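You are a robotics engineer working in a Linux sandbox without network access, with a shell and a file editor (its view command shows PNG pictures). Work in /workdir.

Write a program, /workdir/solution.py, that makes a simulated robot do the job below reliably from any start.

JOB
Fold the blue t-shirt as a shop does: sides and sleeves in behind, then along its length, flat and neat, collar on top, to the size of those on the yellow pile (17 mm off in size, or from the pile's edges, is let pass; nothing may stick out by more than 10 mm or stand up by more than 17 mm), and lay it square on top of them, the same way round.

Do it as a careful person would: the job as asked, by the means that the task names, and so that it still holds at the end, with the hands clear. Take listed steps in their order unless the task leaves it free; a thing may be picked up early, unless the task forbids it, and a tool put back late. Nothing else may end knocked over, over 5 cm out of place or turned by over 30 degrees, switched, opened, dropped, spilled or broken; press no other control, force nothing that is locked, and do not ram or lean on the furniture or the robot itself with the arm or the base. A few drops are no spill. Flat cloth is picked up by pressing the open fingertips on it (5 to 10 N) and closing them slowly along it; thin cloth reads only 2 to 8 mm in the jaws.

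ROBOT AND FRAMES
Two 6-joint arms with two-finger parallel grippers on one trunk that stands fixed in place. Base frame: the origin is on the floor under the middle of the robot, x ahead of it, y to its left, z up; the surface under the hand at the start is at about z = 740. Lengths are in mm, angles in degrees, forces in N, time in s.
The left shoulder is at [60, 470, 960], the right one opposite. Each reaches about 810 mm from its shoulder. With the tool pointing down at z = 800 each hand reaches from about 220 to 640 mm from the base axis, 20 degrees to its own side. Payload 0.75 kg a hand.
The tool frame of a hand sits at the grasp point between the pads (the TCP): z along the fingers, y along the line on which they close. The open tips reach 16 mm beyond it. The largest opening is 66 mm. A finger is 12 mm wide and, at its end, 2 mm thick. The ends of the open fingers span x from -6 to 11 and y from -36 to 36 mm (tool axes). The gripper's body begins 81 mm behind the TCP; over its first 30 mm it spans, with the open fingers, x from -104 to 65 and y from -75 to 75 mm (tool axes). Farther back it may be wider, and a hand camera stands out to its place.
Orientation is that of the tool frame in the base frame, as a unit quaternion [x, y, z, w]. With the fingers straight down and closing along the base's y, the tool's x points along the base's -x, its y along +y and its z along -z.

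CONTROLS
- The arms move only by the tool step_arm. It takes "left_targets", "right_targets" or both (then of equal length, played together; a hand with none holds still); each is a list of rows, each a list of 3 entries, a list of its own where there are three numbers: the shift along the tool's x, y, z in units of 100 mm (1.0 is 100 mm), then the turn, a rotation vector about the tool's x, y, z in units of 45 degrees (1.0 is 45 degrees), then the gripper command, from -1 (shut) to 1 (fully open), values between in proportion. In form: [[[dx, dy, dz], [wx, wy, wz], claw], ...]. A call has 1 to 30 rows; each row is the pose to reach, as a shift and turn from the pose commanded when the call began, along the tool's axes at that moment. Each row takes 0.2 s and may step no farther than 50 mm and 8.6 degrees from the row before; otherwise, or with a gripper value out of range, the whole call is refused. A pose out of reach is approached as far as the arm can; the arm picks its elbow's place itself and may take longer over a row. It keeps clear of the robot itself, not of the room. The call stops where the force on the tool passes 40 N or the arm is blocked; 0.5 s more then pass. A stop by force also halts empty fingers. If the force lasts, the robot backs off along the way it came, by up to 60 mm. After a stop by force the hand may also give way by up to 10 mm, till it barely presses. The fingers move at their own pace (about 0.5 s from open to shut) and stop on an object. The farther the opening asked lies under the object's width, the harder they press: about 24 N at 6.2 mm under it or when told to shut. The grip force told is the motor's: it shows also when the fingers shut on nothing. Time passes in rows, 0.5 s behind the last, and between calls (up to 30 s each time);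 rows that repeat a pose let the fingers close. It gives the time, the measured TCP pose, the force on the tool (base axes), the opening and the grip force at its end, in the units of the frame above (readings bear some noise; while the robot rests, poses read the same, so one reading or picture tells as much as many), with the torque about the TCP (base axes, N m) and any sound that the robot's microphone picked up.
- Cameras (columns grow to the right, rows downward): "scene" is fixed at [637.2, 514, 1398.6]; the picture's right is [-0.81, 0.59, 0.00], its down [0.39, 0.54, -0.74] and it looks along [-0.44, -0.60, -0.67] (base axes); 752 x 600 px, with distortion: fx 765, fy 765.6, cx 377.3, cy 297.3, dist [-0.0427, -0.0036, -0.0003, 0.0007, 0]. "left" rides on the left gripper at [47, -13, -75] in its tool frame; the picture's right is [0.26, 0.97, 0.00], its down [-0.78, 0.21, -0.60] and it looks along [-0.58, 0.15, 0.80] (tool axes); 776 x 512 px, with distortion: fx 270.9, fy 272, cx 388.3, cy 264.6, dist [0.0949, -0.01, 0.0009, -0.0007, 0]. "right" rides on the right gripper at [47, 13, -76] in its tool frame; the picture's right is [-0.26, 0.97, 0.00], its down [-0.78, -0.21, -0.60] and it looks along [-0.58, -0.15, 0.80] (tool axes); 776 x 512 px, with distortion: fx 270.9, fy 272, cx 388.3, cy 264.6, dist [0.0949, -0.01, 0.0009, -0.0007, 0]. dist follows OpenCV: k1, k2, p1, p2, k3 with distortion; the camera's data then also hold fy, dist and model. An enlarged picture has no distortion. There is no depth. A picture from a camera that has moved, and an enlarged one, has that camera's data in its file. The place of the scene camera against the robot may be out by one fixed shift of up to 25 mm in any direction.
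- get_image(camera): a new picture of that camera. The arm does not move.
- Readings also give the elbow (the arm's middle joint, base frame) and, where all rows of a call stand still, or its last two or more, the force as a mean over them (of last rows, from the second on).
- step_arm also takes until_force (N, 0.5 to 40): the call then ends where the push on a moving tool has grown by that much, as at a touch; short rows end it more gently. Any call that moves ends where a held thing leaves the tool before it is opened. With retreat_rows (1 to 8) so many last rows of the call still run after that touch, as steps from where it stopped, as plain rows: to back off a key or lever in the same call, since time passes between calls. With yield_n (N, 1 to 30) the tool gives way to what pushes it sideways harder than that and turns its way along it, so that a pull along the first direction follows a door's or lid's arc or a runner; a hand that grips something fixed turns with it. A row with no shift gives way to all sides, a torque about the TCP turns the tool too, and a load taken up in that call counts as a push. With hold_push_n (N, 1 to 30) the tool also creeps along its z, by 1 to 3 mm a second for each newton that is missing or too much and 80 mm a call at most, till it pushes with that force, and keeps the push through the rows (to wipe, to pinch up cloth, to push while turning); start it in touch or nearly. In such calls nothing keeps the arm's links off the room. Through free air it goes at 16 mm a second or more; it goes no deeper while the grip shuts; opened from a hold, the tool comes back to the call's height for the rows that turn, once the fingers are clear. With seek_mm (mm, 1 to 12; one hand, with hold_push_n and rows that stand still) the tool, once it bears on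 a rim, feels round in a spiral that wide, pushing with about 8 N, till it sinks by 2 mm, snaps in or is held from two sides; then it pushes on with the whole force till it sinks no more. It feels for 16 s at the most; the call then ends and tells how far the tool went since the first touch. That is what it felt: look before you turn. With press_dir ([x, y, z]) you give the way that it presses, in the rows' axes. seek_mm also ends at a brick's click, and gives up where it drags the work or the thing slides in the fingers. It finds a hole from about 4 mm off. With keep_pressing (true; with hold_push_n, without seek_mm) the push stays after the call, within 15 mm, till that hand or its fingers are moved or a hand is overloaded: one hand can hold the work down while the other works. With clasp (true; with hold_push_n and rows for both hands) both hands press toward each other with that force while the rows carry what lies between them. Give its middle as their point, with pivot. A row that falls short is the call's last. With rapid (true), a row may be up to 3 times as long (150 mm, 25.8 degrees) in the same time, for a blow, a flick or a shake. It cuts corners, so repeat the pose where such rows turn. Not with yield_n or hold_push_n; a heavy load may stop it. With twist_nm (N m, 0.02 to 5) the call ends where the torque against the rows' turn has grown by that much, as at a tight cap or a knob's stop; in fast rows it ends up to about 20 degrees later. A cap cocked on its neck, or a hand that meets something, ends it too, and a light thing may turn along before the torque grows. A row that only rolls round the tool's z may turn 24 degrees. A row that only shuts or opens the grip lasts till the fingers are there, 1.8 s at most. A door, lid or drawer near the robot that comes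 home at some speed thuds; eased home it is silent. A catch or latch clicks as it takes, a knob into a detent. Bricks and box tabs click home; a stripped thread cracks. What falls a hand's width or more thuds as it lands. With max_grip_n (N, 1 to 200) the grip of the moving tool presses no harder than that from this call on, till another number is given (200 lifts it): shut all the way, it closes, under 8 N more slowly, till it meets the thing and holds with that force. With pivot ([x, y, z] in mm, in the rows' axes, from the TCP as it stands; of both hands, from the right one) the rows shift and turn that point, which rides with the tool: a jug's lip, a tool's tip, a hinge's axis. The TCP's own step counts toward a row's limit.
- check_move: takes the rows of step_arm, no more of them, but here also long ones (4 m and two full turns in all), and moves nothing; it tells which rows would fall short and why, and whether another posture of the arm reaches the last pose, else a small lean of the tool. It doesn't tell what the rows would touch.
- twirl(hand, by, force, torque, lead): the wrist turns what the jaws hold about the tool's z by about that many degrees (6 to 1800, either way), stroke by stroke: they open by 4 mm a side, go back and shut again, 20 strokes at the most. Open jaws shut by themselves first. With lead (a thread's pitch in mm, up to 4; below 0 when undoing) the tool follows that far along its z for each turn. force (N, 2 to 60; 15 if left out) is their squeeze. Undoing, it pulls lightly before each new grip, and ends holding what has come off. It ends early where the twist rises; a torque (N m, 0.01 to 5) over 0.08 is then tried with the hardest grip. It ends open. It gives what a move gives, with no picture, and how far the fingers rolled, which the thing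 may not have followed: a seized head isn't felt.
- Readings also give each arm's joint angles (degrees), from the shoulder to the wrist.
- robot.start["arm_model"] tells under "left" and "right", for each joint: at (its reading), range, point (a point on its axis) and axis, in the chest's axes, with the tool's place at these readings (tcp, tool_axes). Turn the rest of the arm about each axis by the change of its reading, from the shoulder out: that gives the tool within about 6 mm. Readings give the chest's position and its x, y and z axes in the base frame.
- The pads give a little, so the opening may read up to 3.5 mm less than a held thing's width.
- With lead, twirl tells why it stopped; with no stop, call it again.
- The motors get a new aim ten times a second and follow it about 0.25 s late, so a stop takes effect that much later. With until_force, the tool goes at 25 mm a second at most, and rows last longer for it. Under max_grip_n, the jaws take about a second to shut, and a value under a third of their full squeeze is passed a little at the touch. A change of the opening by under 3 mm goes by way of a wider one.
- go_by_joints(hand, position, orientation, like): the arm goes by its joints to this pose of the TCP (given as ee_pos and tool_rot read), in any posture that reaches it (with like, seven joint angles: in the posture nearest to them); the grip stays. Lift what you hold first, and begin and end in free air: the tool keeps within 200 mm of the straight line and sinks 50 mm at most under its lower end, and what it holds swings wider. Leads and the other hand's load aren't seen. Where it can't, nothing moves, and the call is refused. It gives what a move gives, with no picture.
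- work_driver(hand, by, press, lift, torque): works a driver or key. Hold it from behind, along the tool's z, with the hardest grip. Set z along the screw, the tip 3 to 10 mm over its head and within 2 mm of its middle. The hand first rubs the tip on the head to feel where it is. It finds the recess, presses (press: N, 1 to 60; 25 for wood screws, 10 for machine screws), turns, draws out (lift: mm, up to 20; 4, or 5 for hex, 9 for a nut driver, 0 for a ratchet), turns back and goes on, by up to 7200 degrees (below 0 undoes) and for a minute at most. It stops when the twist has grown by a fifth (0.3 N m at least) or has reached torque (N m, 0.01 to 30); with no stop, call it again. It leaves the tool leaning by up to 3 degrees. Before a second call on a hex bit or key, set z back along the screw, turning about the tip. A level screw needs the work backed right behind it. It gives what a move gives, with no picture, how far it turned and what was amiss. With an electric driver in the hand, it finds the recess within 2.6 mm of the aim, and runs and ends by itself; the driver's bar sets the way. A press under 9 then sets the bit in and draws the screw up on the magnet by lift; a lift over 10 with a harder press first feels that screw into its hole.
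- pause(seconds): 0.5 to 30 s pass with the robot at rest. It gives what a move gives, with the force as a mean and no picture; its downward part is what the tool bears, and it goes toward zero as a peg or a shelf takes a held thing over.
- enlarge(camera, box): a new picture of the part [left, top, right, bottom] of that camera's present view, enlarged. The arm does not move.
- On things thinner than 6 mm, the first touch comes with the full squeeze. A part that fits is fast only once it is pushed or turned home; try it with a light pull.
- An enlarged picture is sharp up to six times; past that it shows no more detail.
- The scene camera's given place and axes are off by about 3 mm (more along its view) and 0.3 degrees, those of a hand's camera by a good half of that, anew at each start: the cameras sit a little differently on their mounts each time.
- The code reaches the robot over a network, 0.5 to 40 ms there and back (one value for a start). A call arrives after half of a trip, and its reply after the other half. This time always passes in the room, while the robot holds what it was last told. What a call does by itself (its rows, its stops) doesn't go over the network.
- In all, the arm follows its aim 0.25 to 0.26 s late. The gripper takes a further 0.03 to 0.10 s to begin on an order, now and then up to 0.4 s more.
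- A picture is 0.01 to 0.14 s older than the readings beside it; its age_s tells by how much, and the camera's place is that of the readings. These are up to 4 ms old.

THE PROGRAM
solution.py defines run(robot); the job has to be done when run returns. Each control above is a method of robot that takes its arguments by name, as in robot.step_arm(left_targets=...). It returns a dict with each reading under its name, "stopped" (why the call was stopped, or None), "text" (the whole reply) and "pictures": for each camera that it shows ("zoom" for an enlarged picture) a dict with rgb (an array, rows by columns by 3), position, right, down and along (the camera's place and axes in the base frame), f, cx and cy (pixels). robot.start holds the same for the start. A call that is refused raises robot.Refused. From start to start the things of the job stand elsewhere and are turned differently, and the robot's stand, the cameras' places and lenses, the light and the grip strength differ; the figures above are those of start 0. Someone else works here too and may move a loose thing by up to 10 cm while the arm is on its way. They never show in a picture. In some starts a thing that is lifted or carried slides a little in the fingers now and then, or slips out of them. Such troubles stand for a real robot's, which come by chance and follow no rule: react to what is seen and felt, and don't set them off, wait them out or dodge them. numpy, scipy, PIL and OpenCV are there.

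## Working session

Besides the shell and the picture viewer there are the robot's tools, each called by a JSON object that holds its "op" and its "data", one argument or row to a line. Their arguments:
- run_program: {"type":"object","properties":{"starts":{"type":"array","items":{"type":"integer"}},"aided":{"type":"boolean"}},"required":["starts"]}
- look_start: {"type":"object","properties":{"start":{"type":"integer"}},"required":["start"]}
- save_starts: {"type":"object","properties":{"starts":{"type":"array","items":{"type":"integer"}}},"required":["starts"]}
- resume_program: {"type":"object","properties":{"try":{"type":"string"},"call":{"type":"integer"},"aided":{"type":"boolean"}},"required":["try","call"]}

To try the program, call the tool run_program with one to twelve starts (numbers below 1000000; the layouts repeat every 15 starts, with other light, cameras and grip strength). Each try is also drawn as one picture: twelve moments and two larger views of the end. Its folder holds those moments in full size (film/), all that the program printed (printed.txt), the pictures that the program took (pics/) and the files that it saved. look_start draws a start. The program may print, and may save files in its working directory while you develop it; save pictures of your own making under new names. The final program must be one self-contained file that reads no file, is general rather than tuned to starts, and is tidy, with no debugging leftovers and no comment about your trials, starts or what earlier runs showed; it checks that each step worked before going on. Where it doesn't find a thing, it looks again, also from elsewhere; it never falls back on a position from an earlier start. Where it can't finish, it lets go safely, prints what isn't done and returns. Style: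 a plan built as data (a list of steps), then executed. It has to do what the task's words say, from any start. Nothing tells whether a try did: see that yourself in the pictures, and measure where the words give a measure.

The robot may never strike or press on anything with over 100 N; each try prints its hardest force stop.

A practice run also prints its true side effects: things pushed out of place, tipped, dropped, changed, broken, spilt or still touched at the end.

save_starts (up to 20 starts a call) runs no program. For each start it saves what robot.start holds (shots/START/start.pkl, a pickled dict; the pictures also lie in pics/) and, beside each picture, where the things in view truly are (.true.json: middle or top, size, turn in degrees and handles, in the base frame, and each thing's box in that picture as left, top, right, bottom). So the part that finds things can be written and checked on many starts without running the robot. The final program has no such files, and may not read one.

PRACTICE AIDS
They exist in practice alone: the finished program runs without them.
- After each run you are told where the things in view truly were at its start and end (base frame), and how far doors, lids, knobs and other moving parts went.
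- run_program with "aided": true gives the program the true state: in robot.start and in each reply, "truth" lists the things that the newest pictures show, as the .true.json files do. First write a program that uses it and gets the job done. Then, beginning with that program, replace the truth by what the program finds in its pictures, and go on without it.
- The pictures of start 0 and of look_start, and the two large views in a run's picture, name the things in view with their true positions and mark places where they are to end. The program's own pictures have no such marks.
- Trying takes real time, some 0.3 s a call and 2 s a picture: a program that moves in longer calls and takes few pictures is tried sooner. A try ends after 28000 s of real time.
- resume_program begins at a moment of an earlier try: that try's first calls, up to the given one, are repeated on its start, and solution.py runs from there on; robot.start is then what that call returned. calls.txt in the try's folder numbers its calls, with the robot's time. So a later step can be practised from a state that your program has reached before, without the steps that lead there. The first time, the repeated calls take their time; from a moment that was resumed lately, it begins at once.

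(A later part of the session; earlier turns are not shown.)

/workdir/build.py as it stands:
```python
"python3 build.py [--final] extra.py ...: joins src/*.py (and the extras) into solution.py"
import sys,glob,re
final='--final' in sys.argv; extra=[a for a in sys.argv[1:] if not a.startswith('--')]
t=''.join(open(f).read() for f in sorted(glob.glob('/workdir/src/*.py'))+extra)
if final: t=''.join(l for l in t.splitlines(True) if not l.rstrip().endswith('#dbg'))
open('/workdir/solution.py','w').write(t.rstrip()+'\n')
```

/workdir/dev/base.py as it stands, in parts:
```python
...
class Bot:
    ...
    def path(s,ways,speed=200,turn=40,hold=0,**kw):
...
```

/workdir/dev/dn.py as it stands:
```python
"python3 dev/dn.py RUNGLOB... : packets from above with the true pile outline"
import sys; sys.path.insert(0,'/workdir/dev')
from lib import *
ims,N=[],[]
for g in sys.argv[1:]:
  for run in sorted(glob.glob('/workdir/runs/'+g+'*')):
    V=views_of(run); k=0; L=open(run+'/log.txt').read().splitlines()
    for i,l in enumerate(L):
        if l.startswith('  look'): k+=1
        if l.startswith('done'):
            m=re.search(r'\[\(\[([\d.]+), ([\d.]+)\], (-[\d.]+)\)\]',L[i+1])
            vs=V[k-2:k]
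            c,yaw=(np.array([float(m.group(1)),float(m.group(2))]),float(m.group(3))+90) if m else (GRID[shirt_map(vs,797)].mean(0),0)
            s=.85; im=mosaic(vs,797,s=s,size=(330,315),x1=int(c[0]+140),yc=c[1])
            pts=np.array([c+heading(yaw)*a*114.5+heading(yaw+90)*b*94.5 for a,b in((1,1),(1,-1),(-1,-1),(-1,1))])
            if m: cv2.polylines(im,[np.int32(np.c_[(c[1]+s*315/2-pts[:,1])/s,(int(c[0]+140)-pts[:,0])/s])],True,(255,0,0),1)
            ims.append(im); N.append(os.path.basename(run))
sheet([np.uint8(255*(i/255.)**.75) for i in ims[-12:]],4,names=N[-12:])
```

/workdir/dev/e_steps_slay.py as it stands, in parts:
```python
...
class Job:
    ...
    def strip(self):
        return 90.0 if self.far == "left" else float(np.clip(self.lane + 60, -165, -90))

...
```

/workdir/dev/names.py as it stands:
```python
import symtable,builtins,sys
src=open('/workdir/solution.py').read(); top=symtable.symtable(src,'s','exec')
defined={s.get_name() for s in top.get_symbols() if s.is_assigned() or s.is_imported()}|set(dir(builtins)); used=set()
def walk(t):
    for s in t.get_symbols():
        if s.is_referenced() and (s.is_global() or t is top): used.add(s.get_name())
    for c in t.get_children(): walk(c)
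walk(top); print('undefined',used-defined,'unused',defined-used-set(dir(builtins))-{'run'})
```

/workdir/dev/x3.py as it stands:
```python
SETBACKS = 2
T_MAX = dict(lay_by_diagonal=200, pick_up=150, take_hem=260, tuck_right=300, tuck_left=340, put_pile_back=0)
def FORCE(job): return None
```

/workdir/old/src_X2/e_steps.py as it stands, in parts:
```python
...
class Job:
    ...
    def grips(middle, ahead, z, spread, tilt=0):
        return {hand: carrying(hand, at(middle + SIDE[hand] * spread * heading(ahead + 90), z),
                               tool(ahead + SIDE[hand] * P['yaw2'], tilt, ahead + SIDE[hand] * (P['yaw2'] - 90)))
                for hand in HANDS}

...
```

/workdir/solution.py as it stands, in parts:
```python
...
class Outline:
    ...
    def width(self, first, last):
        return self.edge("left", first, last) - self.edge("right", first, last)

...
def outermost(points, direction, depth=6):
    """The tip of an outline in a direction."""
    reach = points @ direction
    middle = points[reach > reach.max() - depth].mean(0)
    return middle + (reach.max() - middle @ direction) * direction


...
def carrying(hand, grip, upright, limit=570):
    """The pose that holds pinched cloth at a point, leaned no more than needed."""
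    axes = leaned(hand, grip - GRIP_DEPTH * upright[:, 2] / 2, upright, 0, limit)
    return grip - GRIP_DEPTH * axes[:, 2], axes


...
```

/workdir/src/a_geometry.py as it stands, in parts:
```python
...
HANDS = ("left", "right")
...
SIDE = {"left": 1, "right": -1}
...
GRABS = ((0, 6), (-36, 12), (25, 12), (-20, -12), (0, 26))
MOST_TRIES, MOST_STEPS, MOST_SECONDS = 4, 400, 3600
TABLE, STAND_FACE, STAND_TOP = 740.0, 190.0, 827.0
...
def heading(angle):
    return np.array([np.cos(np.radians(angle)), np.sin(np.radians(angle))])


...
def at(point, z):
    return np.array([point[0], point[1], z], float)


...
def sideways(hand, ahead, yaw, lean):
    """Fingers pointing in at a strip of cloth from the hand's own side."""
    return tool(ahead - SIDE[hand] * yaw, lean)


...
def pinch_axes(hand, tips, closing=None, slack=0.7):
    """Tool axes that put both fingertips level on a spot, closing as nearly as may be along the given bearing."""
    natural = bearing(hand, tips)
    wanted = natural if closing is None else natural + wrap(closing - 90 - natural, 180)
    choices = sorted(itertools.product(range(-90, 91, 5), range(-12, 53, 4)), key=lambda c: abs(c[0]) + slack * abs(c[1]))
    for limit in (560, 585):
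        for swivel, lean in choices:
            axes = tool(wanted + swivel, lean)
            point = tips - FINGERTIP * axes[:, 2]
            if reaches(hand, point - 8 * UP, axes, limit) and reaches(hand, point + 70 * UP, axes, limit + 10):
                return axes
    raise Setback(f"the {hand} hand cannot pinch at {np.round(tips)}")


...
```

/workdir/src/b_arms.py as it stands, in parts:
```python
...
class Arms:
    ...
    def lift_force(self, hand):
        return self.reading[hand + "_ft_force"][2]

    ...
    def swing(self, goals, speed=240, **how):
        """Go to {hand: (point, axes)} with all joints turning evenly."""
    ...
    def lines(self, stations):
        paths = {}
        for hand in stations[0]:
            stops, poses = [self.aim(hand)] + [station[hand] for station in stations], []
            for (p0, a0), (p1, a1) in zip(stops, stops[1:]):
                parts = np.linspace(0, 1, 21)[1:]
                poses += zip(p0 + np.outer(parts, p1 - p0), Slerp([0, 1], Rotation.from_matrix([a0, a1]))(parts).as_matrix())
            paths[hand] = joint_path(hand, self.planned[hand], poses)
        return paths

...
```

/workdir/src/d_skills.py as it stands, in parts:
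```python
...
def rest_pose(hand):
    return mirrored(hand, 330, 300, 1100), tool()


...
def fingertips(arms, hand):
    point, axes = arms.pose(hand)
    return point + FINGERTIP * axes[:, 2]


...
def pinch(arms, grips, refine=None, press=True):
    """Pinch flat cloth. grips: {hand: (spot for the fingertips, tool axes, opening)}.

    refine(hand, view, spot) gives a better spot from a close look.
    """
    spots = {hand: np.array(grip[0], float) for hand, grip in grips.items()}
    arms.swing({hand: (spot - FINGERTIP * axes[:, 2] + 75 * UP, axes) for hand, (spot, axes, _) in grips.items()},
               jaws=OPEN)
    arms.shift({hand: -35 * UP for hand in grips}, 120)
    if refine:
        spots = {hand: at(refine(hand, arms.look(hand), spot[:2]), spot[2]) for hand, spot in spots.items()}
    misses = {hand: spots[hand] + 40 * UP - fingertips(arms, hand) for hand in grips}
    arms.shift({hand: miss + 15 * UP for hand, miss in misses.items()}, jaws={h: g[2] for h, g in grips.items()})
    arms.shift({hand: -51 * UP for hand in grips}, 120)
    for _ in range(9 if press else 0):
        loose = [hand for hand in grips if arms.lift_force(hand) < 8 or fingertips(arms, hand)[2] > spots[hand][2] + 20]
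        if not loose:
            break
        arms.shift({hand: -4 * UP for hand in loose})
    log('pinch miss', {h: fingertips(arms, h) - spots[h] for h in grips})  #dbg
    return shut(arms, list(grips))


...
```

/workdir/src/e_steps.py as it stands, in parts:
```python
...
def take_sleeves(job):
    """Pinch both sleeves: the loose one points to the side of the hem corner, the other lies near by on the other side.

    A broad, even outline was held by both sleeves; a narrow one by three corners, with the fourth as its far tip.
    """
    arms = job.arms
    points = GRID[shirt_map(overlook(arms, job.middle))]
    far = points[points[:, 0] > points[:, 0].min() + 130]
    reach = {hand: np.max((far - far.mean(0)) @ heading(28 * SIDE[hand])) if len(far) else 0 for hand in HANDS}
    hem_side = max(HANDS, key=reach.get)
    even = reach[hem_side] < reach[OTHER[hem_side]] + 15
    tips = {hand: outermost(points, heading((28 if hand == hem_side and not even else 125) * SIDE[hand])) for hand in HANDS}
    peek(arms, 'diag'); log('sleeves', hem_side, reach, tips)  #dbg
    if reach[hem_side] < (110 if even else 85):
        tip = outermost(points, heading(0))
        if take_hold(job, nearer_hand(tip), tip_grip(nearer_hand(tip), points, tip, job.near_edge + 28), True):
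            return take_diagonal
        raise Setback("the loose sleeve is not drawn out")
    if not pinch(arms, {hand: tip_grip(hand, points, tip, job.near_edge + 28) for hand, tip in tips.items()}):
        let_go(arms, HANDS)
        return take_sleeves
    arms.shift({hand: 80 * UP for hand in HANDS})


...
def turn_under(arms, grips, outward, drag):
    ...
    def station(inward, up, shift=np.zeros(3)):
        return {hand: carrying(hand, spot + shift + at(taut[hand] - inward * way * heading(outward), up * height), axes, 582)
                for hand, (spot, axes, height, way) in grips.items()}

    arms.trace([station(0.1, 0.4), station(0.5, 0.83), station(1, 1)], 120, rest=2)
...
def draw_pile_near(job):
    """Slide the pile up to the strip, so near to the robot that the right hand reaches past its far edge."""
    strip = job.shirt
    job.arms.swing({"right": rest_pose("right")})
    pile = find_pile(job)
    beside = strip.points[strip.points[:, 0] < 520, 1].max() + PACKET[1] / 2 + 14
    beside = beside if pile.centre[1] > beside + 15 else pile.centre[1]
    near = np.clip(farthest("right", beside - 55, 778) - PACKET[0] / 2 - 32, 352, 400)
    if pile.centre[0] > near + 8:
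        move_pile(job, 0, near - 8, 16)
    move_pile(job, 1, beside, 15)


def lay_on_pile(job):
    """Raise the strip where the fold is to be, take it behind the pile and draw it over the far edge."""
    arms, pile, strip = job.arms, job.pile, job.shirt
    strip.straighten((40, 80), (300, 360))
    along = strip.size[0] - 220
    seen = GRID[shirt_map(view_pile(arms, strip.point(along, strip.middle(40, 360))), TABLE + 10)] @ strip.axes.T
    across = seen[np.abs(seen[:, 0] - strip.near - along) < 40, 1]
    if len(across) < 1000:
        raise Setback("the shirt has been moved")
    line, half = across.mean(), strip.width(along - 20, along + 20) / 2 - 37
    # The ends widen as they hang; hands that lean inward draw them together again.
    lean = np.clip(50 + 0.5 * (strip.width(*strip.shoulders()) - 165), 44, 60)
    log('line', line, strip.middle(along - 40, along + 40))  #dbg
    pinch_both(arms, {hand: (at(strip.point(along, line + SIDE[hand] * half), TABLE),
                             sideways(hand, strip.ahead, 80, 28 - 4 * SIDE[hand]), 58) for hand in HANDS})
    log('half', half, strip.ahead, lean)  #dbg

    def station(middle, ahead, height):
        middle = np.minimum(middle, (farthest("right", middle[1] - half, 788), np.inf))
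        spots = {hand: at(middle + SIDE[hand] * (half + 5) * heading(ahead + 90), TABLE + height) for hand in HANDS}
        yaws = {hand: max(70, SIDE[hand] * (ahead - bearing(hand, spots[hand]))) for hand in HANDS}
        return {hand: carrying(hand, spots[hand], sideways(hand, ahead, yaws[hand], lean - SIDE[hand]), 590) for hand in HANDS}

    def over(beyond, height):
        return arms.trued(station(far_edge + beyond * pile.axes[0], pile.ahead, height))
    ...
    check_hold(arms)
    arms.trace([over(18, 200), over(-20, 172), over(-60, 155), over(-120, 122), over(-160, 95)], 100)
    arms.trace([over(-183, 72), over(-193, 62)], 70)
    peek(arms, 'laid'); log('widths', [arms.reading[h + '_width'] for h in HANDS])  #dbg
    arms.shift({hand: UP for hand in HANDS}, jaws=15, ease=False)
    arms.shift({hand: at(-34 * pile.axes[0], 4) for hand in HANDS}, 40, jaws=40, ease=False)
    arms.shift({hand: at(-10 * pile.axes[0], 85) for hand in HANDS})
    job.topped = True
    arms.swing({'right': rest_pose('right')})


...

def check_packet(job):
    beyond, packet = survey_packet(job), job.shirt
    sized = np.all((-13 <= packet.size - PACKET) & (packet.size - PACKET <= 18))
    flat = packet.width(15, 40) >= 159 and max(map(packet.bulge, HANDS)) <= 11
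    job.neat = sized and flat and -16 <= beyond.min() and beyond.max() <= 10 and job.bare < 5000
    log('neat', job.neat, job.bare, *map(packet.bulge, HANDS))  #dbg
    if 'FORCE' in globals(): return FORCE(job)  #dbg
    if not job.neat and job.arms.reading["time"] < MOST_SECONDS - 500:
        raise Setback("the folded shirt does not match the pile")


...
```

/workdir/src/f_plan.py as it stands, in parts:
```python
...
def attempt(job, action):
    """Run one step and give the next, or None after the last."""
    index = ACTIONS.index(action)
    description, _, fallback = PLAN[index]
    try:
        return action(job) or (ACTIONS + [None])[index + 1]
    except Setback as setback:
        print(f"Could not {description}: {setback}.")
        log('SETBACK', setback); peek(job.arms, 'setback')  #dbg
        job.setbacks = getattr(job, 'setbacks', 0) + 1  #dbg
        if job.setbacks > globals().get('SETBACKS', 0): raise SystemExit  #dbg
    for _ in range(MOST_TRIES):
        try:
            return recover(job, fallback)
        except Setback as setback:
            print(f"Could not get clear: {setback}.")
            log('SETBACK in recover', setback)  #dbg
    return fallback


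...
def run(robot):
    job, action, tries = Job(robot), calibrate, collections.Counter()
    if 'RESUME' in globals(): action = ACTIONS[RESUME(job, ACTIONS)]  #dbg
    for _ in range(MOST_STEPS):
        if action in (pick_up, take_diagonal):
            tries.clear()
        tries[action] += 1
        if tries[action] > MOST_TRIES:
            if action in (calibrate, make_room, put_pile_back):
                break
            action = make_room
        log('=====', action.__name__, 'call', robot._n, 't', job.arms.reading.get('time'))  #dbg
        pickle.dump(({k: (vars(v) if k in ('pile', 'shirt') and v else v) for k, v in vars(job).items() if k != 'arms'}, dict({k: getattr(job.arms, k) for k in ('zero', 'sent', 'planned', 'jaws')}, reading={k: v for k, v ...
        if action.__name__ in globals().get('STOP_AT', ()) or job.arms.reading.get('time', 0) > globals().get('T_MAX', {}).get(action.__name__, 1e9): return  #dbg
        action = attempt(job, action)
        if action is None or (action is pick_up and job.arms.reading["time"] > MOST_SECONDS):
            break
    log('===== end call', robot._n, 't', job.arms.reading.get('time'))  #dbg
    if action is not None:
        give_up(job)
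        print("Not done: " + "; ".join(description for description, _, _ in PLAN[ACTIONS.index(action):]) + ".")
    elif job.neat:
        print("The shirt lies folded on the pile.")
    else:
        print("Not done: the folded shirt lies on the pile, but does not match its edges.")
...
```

```bash
cd /workdir; for s in 135 136 137 138 140 142; do echo "== $s"; grep -E "^=====|^SETBACK|^hem|^flat|^tuck|^done|^neat|^half|^bulge|refused|^go_by|^nudge|^peek (laid|done|patted)|^closer.* (-?[12][5-9]|-?[23][0-9])\." runs/118_start$s/log.txt | sed 's/array//g' | sed -E 's/^(peek [a-z]+).*\]\], (\[[^]]*\], [0-9.]+)\]/\1 \2/' | cut -c1-190 | grep -vE "===== (calibrate|check|lay_by|turn_over|make_room|lay_flat|tuck|take_diag|take_sl|pat|square|draw)"; done; python3 dev/dn.py 118;  grep -B7 "^SETBACK a move was stopped" runs/118_start136/log.txt | cut -c1-200
```

```text
== 135
===== pick_up call 23 t 21.5
===== take_hem call 132 t 199.7
hem {'left': ([290.3, 196.4]), 'right': ([ 270.3, -114.4])} 311.4 -3.6 print 0.0
===== take_hem call 153 t 234.6
hem {'left': ([554.7,  83.4]), 'right': ([245.2,  89.3])} 309.5 -91.1 print 972.0
flat 187.0 [436. 406.] collar 2.8e-14 1200.0 left [173, 170, 170, 168, 164, 175, 191, 157] right [-140, -146, -148, -150, -152, -178, -202, -147]
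tuck [590.  -75.5 740. ] [218.  -69.5 740. ] 72.5
flat 191.0 [442. 284.] collar -17.9 1164.0 left [158, 158, 158, 158, 156, 169, 185, 156] right [-88, -86, -86, -86, -86, -84, -82, -78]
bulge 2.7
tuck [600.  83. 740.] [218.  81. 740.] 77.0
flat 201.0 [444. 184.] collar 28.0 964.0 left [99, 102, 100, 96, 94, 93, 92, 90] right [-80, -79, -78, -80, -80, -76, -74, -69]
bulge 3.4 4.1
===== lay_on_pile call 257 t 391.1
half 50.0 -0.4 48.9
peek laid [475.0, 215.0, 784.0], 836.0 [([372.0, 213.0], -91.0)]
done [-3.  1.] [232. 186.] far,left,near,right [-3. -0.  5. -2.] widths [174, 170, 174, 182, 180, 156]
peek done [468.0, 217.0, 784.0], 818.0 [([372.0, 213.0], -91.0)]
peek patted [468.0, 217.0, 784.0], 818.0 [([372.0, 213.0], -91.0)]
done [-4.  1.] [230. 186.] far,left,near,right [-5.  -0.8  5.  -2. ] widths [174, 168, 174, 182, 178]
peek done [468.0, 217.0, 784.0], 818.0 [([372.0, 213.0], -91.0)]
neat True 0.0 5.0 5.2
===== put_pile_back call 288 t 445.7
== 136
===== pick_up call 23 t 21.5
===== take_hem call 83 t 123.8
hem {'left': ([306.7, 190.4]), 'right': ([ 298.5, -125.4])} 315.9 -1.4 print 720.0
flat 195.0 [436. 410.] collar -33.9 408.0 left [156, 156, 154, 154, 151, 196, 184, 142] right [-170, -170, -170, -170, -172, -187, -205, -156]
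tuck [ 588.  -109.5  740. ] [226.  -91.5 740. ] 78.5
flat 191.0 [438. 316.] collar -33.9 8.0 left [138, 139, 140, 140, 140, 190, 179, 135] right [-104, -106, -108, -110, -114, -118, -121, -122]
bulge 4.5
tuck [606.  43. 740.] [222.  61. 740.] 77.0
flat 187.0 [448. 194.] collar -23.9 548.0 left [72, 70, 66, 60, 55, 50, 41, 32] right [-98, -100, -102, -102, -104, -106, -110, -112]
bulge 2.8 2.7
===== lay_on_pile call 173 t 247.4
SETBACK a move was stopped
SETBACK in recover a move was stopped
flat 201.0 [440. 206.] collar -23.9 584.0 left [86, 81, 74, 68, 66, 57, 43, 34] right [-90, -94, -98, -100, -102, -104, -108, -111]
bulge 7.1 2.4
===== lay_on_pile call 209 t 287.6
half 47.3 -5.6 44.0
peek laid [505.0, 221.0, 783.0], 820.0 [([403.0, 188.0], -90.0)]
done [-10.9   6. ] [240.6 196.6] far,left,near,right [-7.4  8.7 14.9 -3.9] widths [120, 170, 172, 174, 168, 152]
peek done [496.0, 228.0, 786.0], 820.0 [([403.0, 188.0], -90.0)]
nudge 2 [272.6 222.9 786. ] 13.1
done [-9.2  6.8] [237. 195.] far,left,near,right [-7.5  8.6 13.1 -4. ] widths [144, 168, 174, 172, 170, 150]
peek done [496.0, 227.0, 786.0], 820.0 [([403.0, 188.0], -90.0)]
nudge 2 [276.3 215.4 786. ] 12.2
done [-8.  6.] [234.8 196.6] far,left,near,right [-7.5  8.7 10.1 -3.9] widths [154, 168, 172, 172, 168, 150]
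peek done [496.0, 227.0, 786.0], 820.0 [([403.0, 188.0], -90.0)]
nudge 2 [278.5 214.2 786. ] 10.0
peek patted [496.0, 227.0, 786.0], 820.0 [([403.0, 188.0], -90.0)]
done [-9.  6.] [236.7 196.7] far,left,near,right [-8.4  8.8 11.7 -3.8] widths [154, 170, 172, 174, 168, 152]
peek done [496.0, 227.0, 786.0], 820.0 [([403.0, 188.0], -90.0)]
neat False 1240.0 4.5 3.1
===== put_pile_back call 272 t 384.2
== 137
===== pick_up call 47 t 58.7
===== take_hem call 147 t 222.1
hem {'left': ([321.7,  86.4]), 'right': ([ 292.3, -222.4])} 310.2 -5.4 print 0.0
===== take_hem call 168 t 256.0
hem {'left': ([568.6,  81.2]), 'right': ([258.1,  83.8])} 310.4 -90.4 print 836.0
flat 187.0 [428. 394.] collar 38.0 1184.0 left [170, 169, 172, 172, 170, 178, 158, 139] right [-142, -142, -140, -140, -136, -188, -210, -126]
== 138
===== pick_up call 35 t 38.2
===== take_hem call 152 t 234.4
hem {'left': ([352.7, 102.8]), 'right': ([ 320.3, -202.4])} 306.9 -6.0 print 0.0
===== take_hem call 175 t 270.1
== 140
===== pick_up call 35 t 40.5
===== take_hem call 116 t 179.8
hem {'left': ([279.1,   5.4]), 'right': ([ 298.9, -291.1])} 297.1 3.8 print 0.0
===== take_hem call 138 t 215.6
hem {'left': ([558.3,  69.1]), 'right': ([258.1,  88.4])} 300.7 -93.6 print 588.0
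flat 179.0 [420. 374.] collar 42.0 1872.0 left [132, 134, 132, 127, 120, 148, 120, 102] right [-156, -151, -148, -145, -143, -205, -211, -118]
tuck [570.  -57.5 740. ] [ 216. -105.  740.] 60.0
flat 179.0 [430. 268.] collar -25.9 2404.0 left [123, 128, 127, 118, 116, 145, 120, 98] right [-118, -100, -94, -91, -84, -78, -76, -68]
bulge 14.7
tuck [576.  87. 740.] [216.  65. 740.] 61.0
flat 185.0 [434. 218.] collar -29.9 504.0 left [62, 72, 71, 76, 82, 90, 100, 110] right [-93, -92, -92, -90, -86, -81, -78, -67]
bulge 7.4 7.3
===== lay_on_pile call 233 t 347.0
half 46.2 4.9 57.5
peek laid [478.0, 220.0, 783.0], 843.0 [([367.0, 219.0], -89.0)]
done [-2. -2.] [226. 220.] far,left,near,right [-7. 12. -1. 16.] widths [160, 170, 190, 210, 210]
peek done [475.0, 221.0, 783.0], 831.0 [([367.0, 219.0], -89.0)]
nudge 3 [401.8 108.  786. ] 4.0
done [-2.  0.] [226. 216.] far,left,near,right [-7. 12. -1. 12.] widths [162, 176, 192, 208, 206]
peek done [475.0, 221.0, 783.0], 831.0 [([367.0, 219.0], -89.0)]
peek patted [475.0, 221.0, 783.0], 826.0 [([367.0, 219.0], -89.0)]
done [-1.  0.] [228. 216.] far,left,near,right [-5.  12.  -0.6 12. ] widths [162, 176, 194, 210, 206]
peek done [475.0, 221.0, 783.0], 826.0 [([367.0, 219.0], -89.0)]
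neat False 740.0 5.0 4.0
===== put_pile_back call 277 t 429.7
== 142
===== pick_up call 23 t 21.2
===== take_hem call 145 t 222.7
hem {'left': ([339.4, 163.6]), 'right': ([ 320., -146.])} 310.2 -3.5 print 1072.0
flat 199.0 [434. 402.] collar 40.0 1156.0 left [166, 170, 172, 174, 177, 203, 230, 163] right [-151, -148, -146, -142, -138, -160, -169, -128]
tuck [604.  -35.5 740. ] [230.  -75.5 740. ] 74.5
flat 191.0 [446. 304.] collar 10.0 1200.0 left [146, 150, 154, 156, 158, 177, 202, 167] right [-88, -82, -78, -72, -64, -58, -50, -42]
bulge 3.3
tuck [592. 117. 740.] [226.  83. 740.] 64.0
flat 193.0 [440. 208.] collar 18.0 820.0 left [86, 94, 100, 103, 107, 111, 120, 127] right [-76, -73, -67, -60, -56, -50, -44, -34]
bulge 4.5 2.1
===== lay_on_pile call 249 t 362.3
half 44.7 6.0 49.4
peek laid [456.0, 210.0, 784.0], 830.0 [([355.0, 234.0], -90.0)]
done [-6. -5.] [222. 202.] far,left,near,right [-11.   2.   3.  12.] widths [164, 170, 178, 192, 200]
peek done [444.0, 204.0, 784.0], 818.0 [([355.0, 234.0], -90.0)]
nudge 3 [397.1 130.  786. ] 7.0
done [-6. -1.] [222. 198.] far,left,near,right [-11.   4.   1.   4.] widths [166, 172, 178, 192, 194]
peek done [442.0, 207.0, 783.0], 819.0 [([354.0, 235.0], -89.0)]
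peek patted [442.0, 207.0, 783.0], 819.0 [([354.0, 235.0], -89.0)]
done [-6. -1.] [222. 198.] far,left,near,right [-11.   4.   3.   4.] widths [164, 170, 178, 188, 192]
peek done [442.0, 207.0, 783.0], 819.0 [([354.0, 235.0], -89.0)]
neat True 184.0 7.3 2.0
===== put_pile_back call 293 t 438.9
  t=258.5 r=734 #181 l [421.  30. 771.] err [-3.8  8.  -5.2] rot 2 w 56.8 F [-8.4, 11.2, 12.4] q [-45.  46.  79. -24.  38.  55.]
  t=258.5 r=734 #181 r [405. -67. 755.] err [14.3  4.2 23.8] rot 3 w 58.0 F [-5.2, -10.1, 22.2] q [ 43.  40.  98.  50.  21. -77.]
  t=259.4 r=740 #182 r [405. -67. 751.] err [17.1  3.5 27.8] rot 3 w 58.0 F [-6.6, -13.0, 27.4] q [ 44.  41.  98.  48.  21. -74.]
  t=260.1 r=745 #183 r [405. -67. 747.] err [20.5  3.1 32.3] rot 4 w 58.0 F [-8.6, -16.0, 27.8] q [ 44.  41.  97.  44.  21. -71.]
  t=260.9 r=748 #184 r [405. -67. 743.] err [22.8  3.3 36.2] rot 4 w 58.0 F [-9.4, -18.5, 31.9] q [ 44.  42.  97.  43.  20. -70.]
  t=262.0 r=755 #185 r [405. -67. 739.] err [26.6  4.3 42.5] rot 5 w 58.0 F [0.4, -2.2, 4.0] q [ 44.  43.  97.  43.  20. -70.]
STOP stopped in row 1 (right hand): the force on the tool passed its limit at 40 N (the readings are from after the stop) (hand on the other arm); the commanded pose is now the measured one ['stopped 
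SETBACK a move was stopped
```

View /workdir/view/a.png

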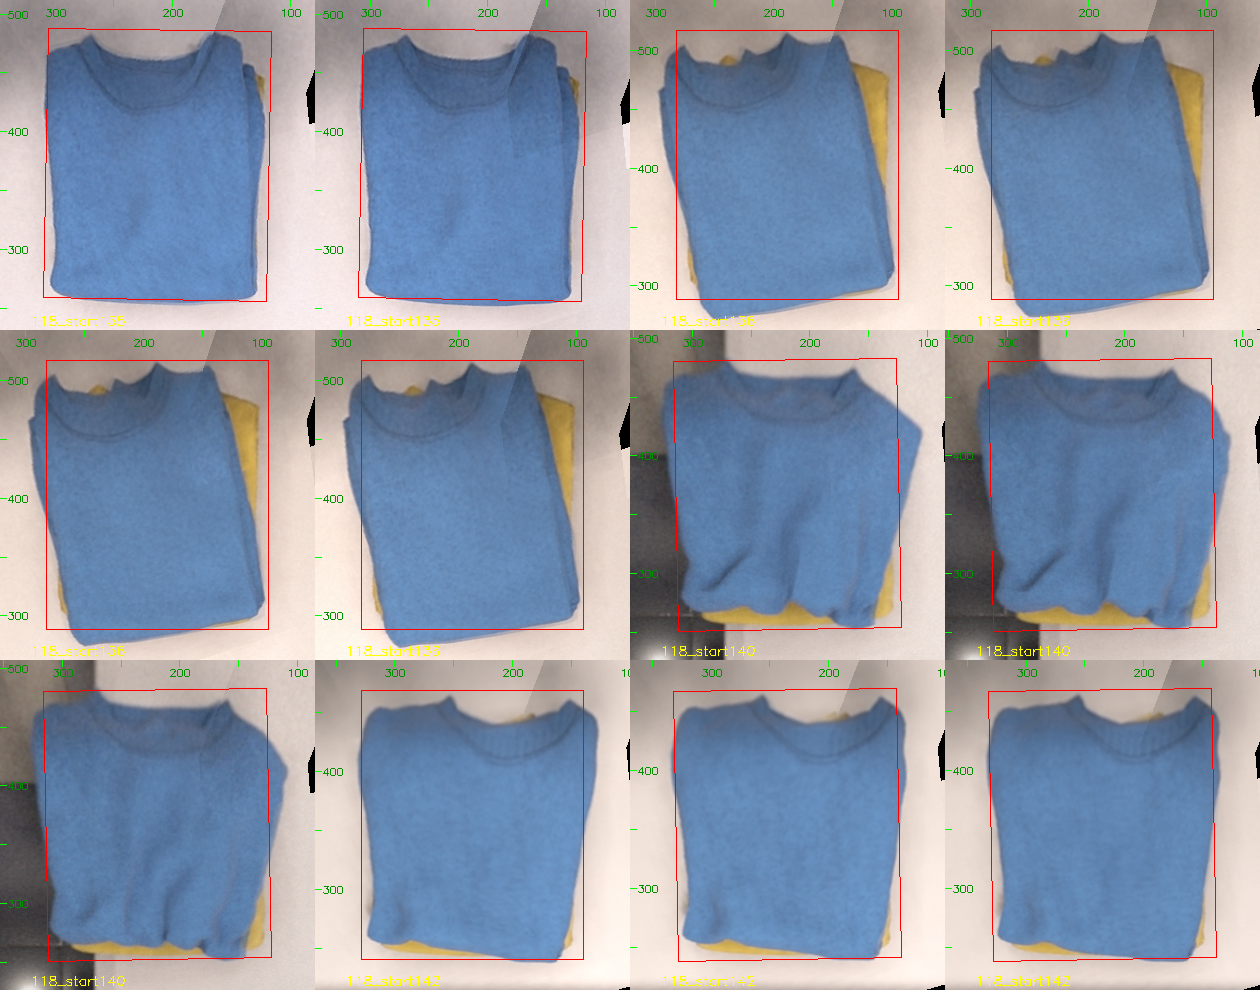

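```bash
cd /workdir && for s in 135 137 138 140 142; do echo "== $s"; grep -E "^===== (pick|take_diag|take_sl|lay_by)|^span|^sleeves" runs/118_start$s/log.txt | sed 's/array//g; s/===== //; s/call [0-9]* //' | cut -c1-75 | tr '\n' ';'; echo; grep -m1 "^peek flat" runs/118_start$s/log.txt | cut -c70-260; done; for r in 117_start132 118_start135; do grep -oE "t=[0-9.]+ r=[0-9]+" runs/$r/log.txt | awk 'NR%45==1' | tr '\n' ' '; echo; done; ls -d runs/11[0-5]* | tr '\n' ' '; for r in 113_start75 115_start75; do grep -oE "t=[0-9.]+ r=[0-9]+" runs/$r/log.txt | sed -n '1p;$p' | tr '\n' ' '; done; python3 dev/names.py; uptime
```

```text
== 135
pick_up t 21.5;take_diagonal t 44.8;span 334.7;span None;span 445.2;lay_by_diagonal t 97.0;take_sleeves t 106.1;sleeves left {'left': (52.6), 'right': (44.7)} {'left': ([273.6, 216.3]), ';take_diagonal t 129.6;span None;span 463.8;lay_by_diagonal t 159.6;take_sleeves t 168.7;sleeves left {'left': (146.0), 'right': (100.7)} {'left': ([508.4, 129.3]),;lay_by_sleeves t 187.7;
] [[[195.0, 170.0, 741.0], [197.0, -124.0, 752.0], [547.0, -173.0, 762.0], [558.0, 145.0, 755.0]], [613.0, 4.0, 742.0], 769.0] [([415.0, 335.0], -86.0)]
== 137
pick_up t 58.7;take_diagonal t 80.8;span 347.0;span 455.3;lay_by_diagonal t 116.8;take_sleeves t 126.1;sleeves left {'left': (71.0), 'right': (58.8)} {'left': ([265.7, 140.4]), ';take_diagonal t 150.7;span 411.8;span 442.2;lay_by_diagonal t 185.5;take_sleeves t 194.8;sleeves left {'left': (119.5), 'right': (65.5)} {'left': ([518.4,  -6.7]), ;lay_by_sleeves t 209.8;
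] [[[185.0, 173.0, 726.0], [192.0, -129.0, 751.0], [539.0, -202.0, 748.0], [498.0, 158.0, 746.0]], [601.0, 43.0, 742.0], 780.0] [([399.0, 275.0], -86.0)]
== 138
pick_up t 38.2;take_diagonal t 64.3;span 286.8;span 429.7;lay_by_diagonal t 102.1;take_sleeves t 111.2;sleeves left {'left': (99.5), 'right': (99.1)} {'left': ([288.3, 154.8]), ';take_diagonal t 134.8;span None;span None;span 473.9;lay_by_diagonal t 186.5;take_sleeves t 195.8;sleeves right {'left': (113.9), 'right': (130.5)} {'left': ([228.2, 156.7]);lay_by_sleeves t 223.3;
== 140
pick_up t 40.5;take_diagonal t 67.1;span 335.1;span 419.9;span None;span 461.6;lay_by_diagonal t 141.7;take_sleeves t 151.1;sleeves right {'left': (90.9), 'right': (141.4)} {'left': ([241.4, 119.8]),;lay_by_sleeves t 168.6;
] [[[179.0, 134.0, 750.0], [197.0, -156.0, 752.0], [511.0, -217.0, 751.0], [528.0, 108.0, 763.0]], [592.0, 22.0, 742.0], 798.0] [([438.0, 208.0], -87.0)]
== 142
pick_up t 21.2;take_diagonal t 44.0;span 232.7;span 439.4;lay_by_diagonal t 81.0;take_sleeves t 89.5;sleeves left {'left': (58.2), 'right': (47.9)} {'left': ([259.7, 183.8]), ';take_diagonal t 108.0;span 265.0;span 402.5;span None;span 463.4;lay_by_diagonal t 179.9;take_sleeves t 189.0;sleeves right {'left': (67.1), 'right': (121.3)} {'left': ([260.8, 217.1]),;lay_by_sleeves t 211.6;
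] [[[200.0, 169.0, 743.0], [208.0, -153.0, 744.0], [522.0, -157.0, 741.0], [563.0, 200.0, 750.0]], [622.0, 39.0, 742.0], 772.0] [([399.0, 338.0], -90.0)]
t=3.6 r=2 t=82.9 r=270 t=124.6 r=393 t=186.5 r=569 t=244.6 r=684 t=318.1 r=884 t=404.9 r=1222 
t=3.7 r=1 t=87.2 r=248 t=165.7 r=530 t=211.1 r=650 t=277.5 r=858 t=330.3 r=987 t=400.9 r=1261 
runs/110_start75 runs/111_start75 runs/112_start75 runs/113_start75 runs/114_start100 runs/114_start101 runs/114_start104 runs/114_start92 runs/114_start93 runs/114_start94 runs/115_start75 t=331.4 r=1 t=373.1 r=115 t=331.4 r=2 t=433.7 r=441 undefined {'RESUME'} unused {'SETBACKS', 'T_MAX', '_'}
 15:31:04 up 22:42,  0 users,  load average: 0.14, 0.04, 0.02
```

```bash
cd /workdir && for s in 135 136 137 138 140 142; do grep -oE "t=[0-9.]+ r=[0-9]+" runs/118_start$s/log.txt | tail -1; done | tr '\n' ' '; ls -l --time-style=full-iso runs/118_start*/film.png | cut -c30-; python3 - <<'E'
import sys; sys.path.insert(0,'dev'); from ed import sub
sub('a_geometry.py',("MOST_TRIES, MOST_STEPS, MOST_SECONDS = 4, 400, 3600","MOST_TRIES, MOST_STEPS = 4, 400\nMOST_SECONDS, FOLD_SECONDS = 340, 700"),
("""    choices = sorted(itertools.product(range(-90, 91, 5), range(-12, 53, 4)), key=lambda c: abs(c[0]) + slack * abs(c[1]))
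""","""    choices = sorted(itertools.product(range(-90, 91, 5), range(-12, 53, 4)),
                     key=lambda choice: abs(choice[0]) + slack * abs(choice[1]))
"""))
sub('b_arms.py',("""                poses += zip(p0 + np.outer(parts, p1 - p0), Slerp([0, 1], Rotation.from_matrix([a0, a1]))(parts).as_matrix())
""","""                turning = Slerp([0, 1], Rotation.from_matrix([a0, a1]))
                poses += zip(p0 + np.outer(parts, p1 - p0), turning(parts).as_matrix())
"""))
sub('d_skills.py',("""        loose = [hand for hand in grips if arms.lift_force(hand) < 8 or fingertips(arms, hand)[2] > spots[hand][2] + 20]
""","""        enough = {hand: 18 if fingertips(arms, hand)[2] > spots[hand][2] + 20 else 8 for hand in grips}
        loose = [hand for hand in grips if arms.lift_force(hand) < enough[hand]]
"""))
sub('e_steps.py',("across.mean(), strip.width(along - 20, along + 20) / 2 - 37","across.mean(), max(45, strip.width(along - 20, along + 20) / 2 - 37)"),
("MOST_SECONDS - 500","MOST_SECONDS - FOLD_SECONDS"),
("job.arms.swing({\"right\": rest_pose(\"right\")})\n    pile","job.arms.swing({\"right\": rest_pose(\"right\")})\n    pile"),
("arms.swing({'right': rest_pose('right')})","arms.swing({\"right\": rest_pose(\"right\")})"),
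("def check_packet(job):\n","def check_packet(job):\n    \"\"\"Hold the folded shirt's size and edges against the pile's; while there is time, a poor fold is done again.\"\"\"\n"))
sub('f_plan.py',("""    except Setback as setback:
        print(f"Could not {description}: {setback}.")""","""    except (Setback, ValueError) as setback:
        print(f"Could not {description}: {setback}.")"""),
("""(action is pick_up and job.arms.reading["time"] > MOST_SECONDS)""","""(job.arms.reading["time"] > MOST_SECONDS and not job.topped)"""))
E
python3 build.py dev/x3.py; sed -i 's/MOST_SECONDS, FOLD_SECONDS = 340, 700/MOST_SECONDS, FOLD_SECONDS = 3400, 700/' solution.py; python3 dev/mock.py 2>&1 | tail -2 | cut -c1-200; python3 build.py --final; python3 -m pyflakes solution.py 2>/dev/null; awk 'length>122{print FILENAME": "FNR": "length}' solution.py; grep -nE "dbg|log\(|peek|pickle|open\(|truth" solution.py; wc -l solution.py; sed -n '/^def release/,$p' solution.py
```

```text
t=445.7 r=1563 t=384.2 r=1168 t=306.9 r=969 t=270.1 r=881 t=429.7 r=1591 t=438.9 r=1860 537 1970-01-01 00:00:00.000000000 +0000 runs/118_start135/film.png
322 1970-01-01 00:00:00.000000000 +0000 runs/118_start136/film.png
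045 1970-01-01 00:00:00.000000000 +0000 runs/118_start137/film.png
720 1970-01-01 00:00:00.000000000 +0000 runs/118_start138/film.png
612 1970-01-01 00:00:00.000000000 +0000 runs/118_start140/film.png
133 1970-01-01 00:00:00.000000000 +0000 runs/118_start142/film.png
Not done: the folded shirt lies on the pile, but does not match its edges.
299.9999999999999 142
solution.py: 1052: 124
solution.py: 1167: 125
solution.py: 1276: 127
426:        self.red, self.green, self.blue = np.log(cv2.GaussianBlur(np.float32(self.rgb), (0, 0), 1) + 6).transpose(2, 0, 1)
483:        grey = np.log(cv2.GaussianBlur(np.float32(self.rgb).mean(2), (0, 0), 1) / 12 + 1) * 80
1452 solution.py
def release(arms, hands):
    """Open the hands and take them to rest."""
    for hand in hands:
        arms.shift({hand: 0 * UP}, jaws=OPEN, rest=2)
        if arms.place(hand)[2] < 900:
            arms.trace([{hand: carrying(hand, at(arms.place(hand), 920), arms.aim(hand)[1])}])
    for hand in sorted(hands, key=lambda hand: -arms.place(hand)[0]):
        arms.swing({hand: rest_pose(hand)})


def recover(job, fallback):
    """After a setback: let go of the shirt, but for one hand, and give the step to go on with."""
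    arms = job.arms
    holding = [hand for hand in HANDS if arms.holds(hand)][:1]
    release(arms, [hand for hand in HANDS if hand not in holding])
    if not holding:
        return fallback
    job.holder, job.held_by_tip = holding[0], False
    if job.pile.centre[1] > 235:
        lift(job, job.holder)
        return take_diagonal
    put_down(job)
    return make_room


def attempt(job, action):
    """Run one step and give the next, or None after the last."""
    index = ACTIONS.index(action)
    description, _, fallback = PLAN[index]
    try:
        return action(job) or (ACTIONS + [None])[index + 1]
    except (Setback, ValueError) as setback:
        print(f"Could not {description}: {setback}.")
    for _ in range(MOST_TRIES):
        try:
            return recover(job, fallback)
        except Setback as setback:
            print(f"Could not get clear: {setback}.")
    return fallback


def give_up(job):
    """Lay down what is held, restore the pile's place and park the hands."""
    holding = [hand for hand in HANDS if job.arms.holds(hand)]
    steps = [lambda: release(job.arms, holding[1:]), lambda: put_down(job)] if holding else []
    steps += [lambda: release(job.arms, HANDS)] + [lambda: put_pile_back(job)] * (job.pile_home is not None)
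    job.holder = holding[0] if holding else None
    for step in steps:
        try:
            step()
        except Setback as setback:
            print(f"Could not tidy up: {setback}.")


def run(robot):
    job, action, tries = Job(robot), calibrate, collections.Counter()
    for _ in range(MOST_STEPS):
        if action in (pick_up, take_diagonal):
            tries.clear()
        tries[action] += 1
        if tries[action] > MOST_TRIES:
            if action in (calibrate, make_room, put_pile_back):
                break
            action = make_room
        action = attempt(job, action)
        if action is None or (job.arms.reading["time"] > MOST_SECONDS and not job.topped):
            break
    if action is not None:
        give_up(job)
        print("Not done: " + "; ".join(description for description, _, _ in PLAN[ACTIONS.index(action):]) + ".")
    elif job.neat:
        print("The shirt lies folded on the pile.")
    else:
        print("Not done: the folded shirt lies on the pile, but does not match its edges.")
```

```bash
cd /workdir && sed -n '1052p;1167p;1276p' solution.py && python3 - <<'E'
import sys; sys.path.insert(0,'dev'); from ed import sub
sub('a_geometry.py',("= 340, 700","= 330, 700"))
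sub('e_steps.py',
("""    tips = {hand: outermost(points, heading((28 if hand == hem_side and not even else 125) * SIDE[hand])) for hand in HANDS}
""","""    outward = {hand: 28 if hand == hem_side and not even else 125 for hand in HANDS}
    tips = {hand: outermost(points, heading(outward[hand] * SIDE[hand])) for hand in HANDS}
"""),
("""        return {hand: carrying(hand, spot + shift + at(taut[hand] - inward * way * heading(outward), up * height), axes, 582)
                for hand, (spot, axes, height, way) in grips.items()}
""","""        points = {hand: spot + shift + at(taut[hand] - inward * way * heading(outward), up * height)
                  for hand, (spot, _, height, way) in grips.items()}
        return {hand: carrying(hand, point, grips[hand][1], 582) for hand, point in points.items()}
"""),
("""        return {hand: carrying(hand, spots[hand], sideways(hand, ahead, yaws[hand], lean - SIDE[hand]), 590) for hand in HANDS}
""","""        return {hand: carrying(hand, spots[hand], sideways(hand, ahead, yaws[hand], lean - SIDE[hand]), 590)
                for hand in HANDS}
"""))
E
python3 build.py dev/x3.py; sed -i 's/MOST_SECONDS, FOLD_SECONDS = 330, 700/MOST_SECONDS, FOLD_SECONDS = 3400, 700/' solution.py; python3 dev/mock.py 2>&1 | tail -1 | cut -c1-200; python3 build.py --final; python3 -c "import solution"; grep -n "^MOST" solution.py
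```

```text
    tips = {hand: outermost(points, heading((28 if hand == hem_side and not even else 125) * SIDE[hand])) for hand in HANDS}
        return {hand: carrying(hand, spot + shift + at(taut[hand] - inward * way * heading(outward), up * height), axes, 582)
        return {hand: carrying(hand, spots[hand], sideways(hand, ahead, yaws[hand], lean - SIDE[hand]), 590) for hand in HANDS}
299.9999999999999 142
26:MOST_TRIES, MOST_STEPS = 4, 400
27:MOST_SECONDS, FOLD_SECONDS = 330, 700
```

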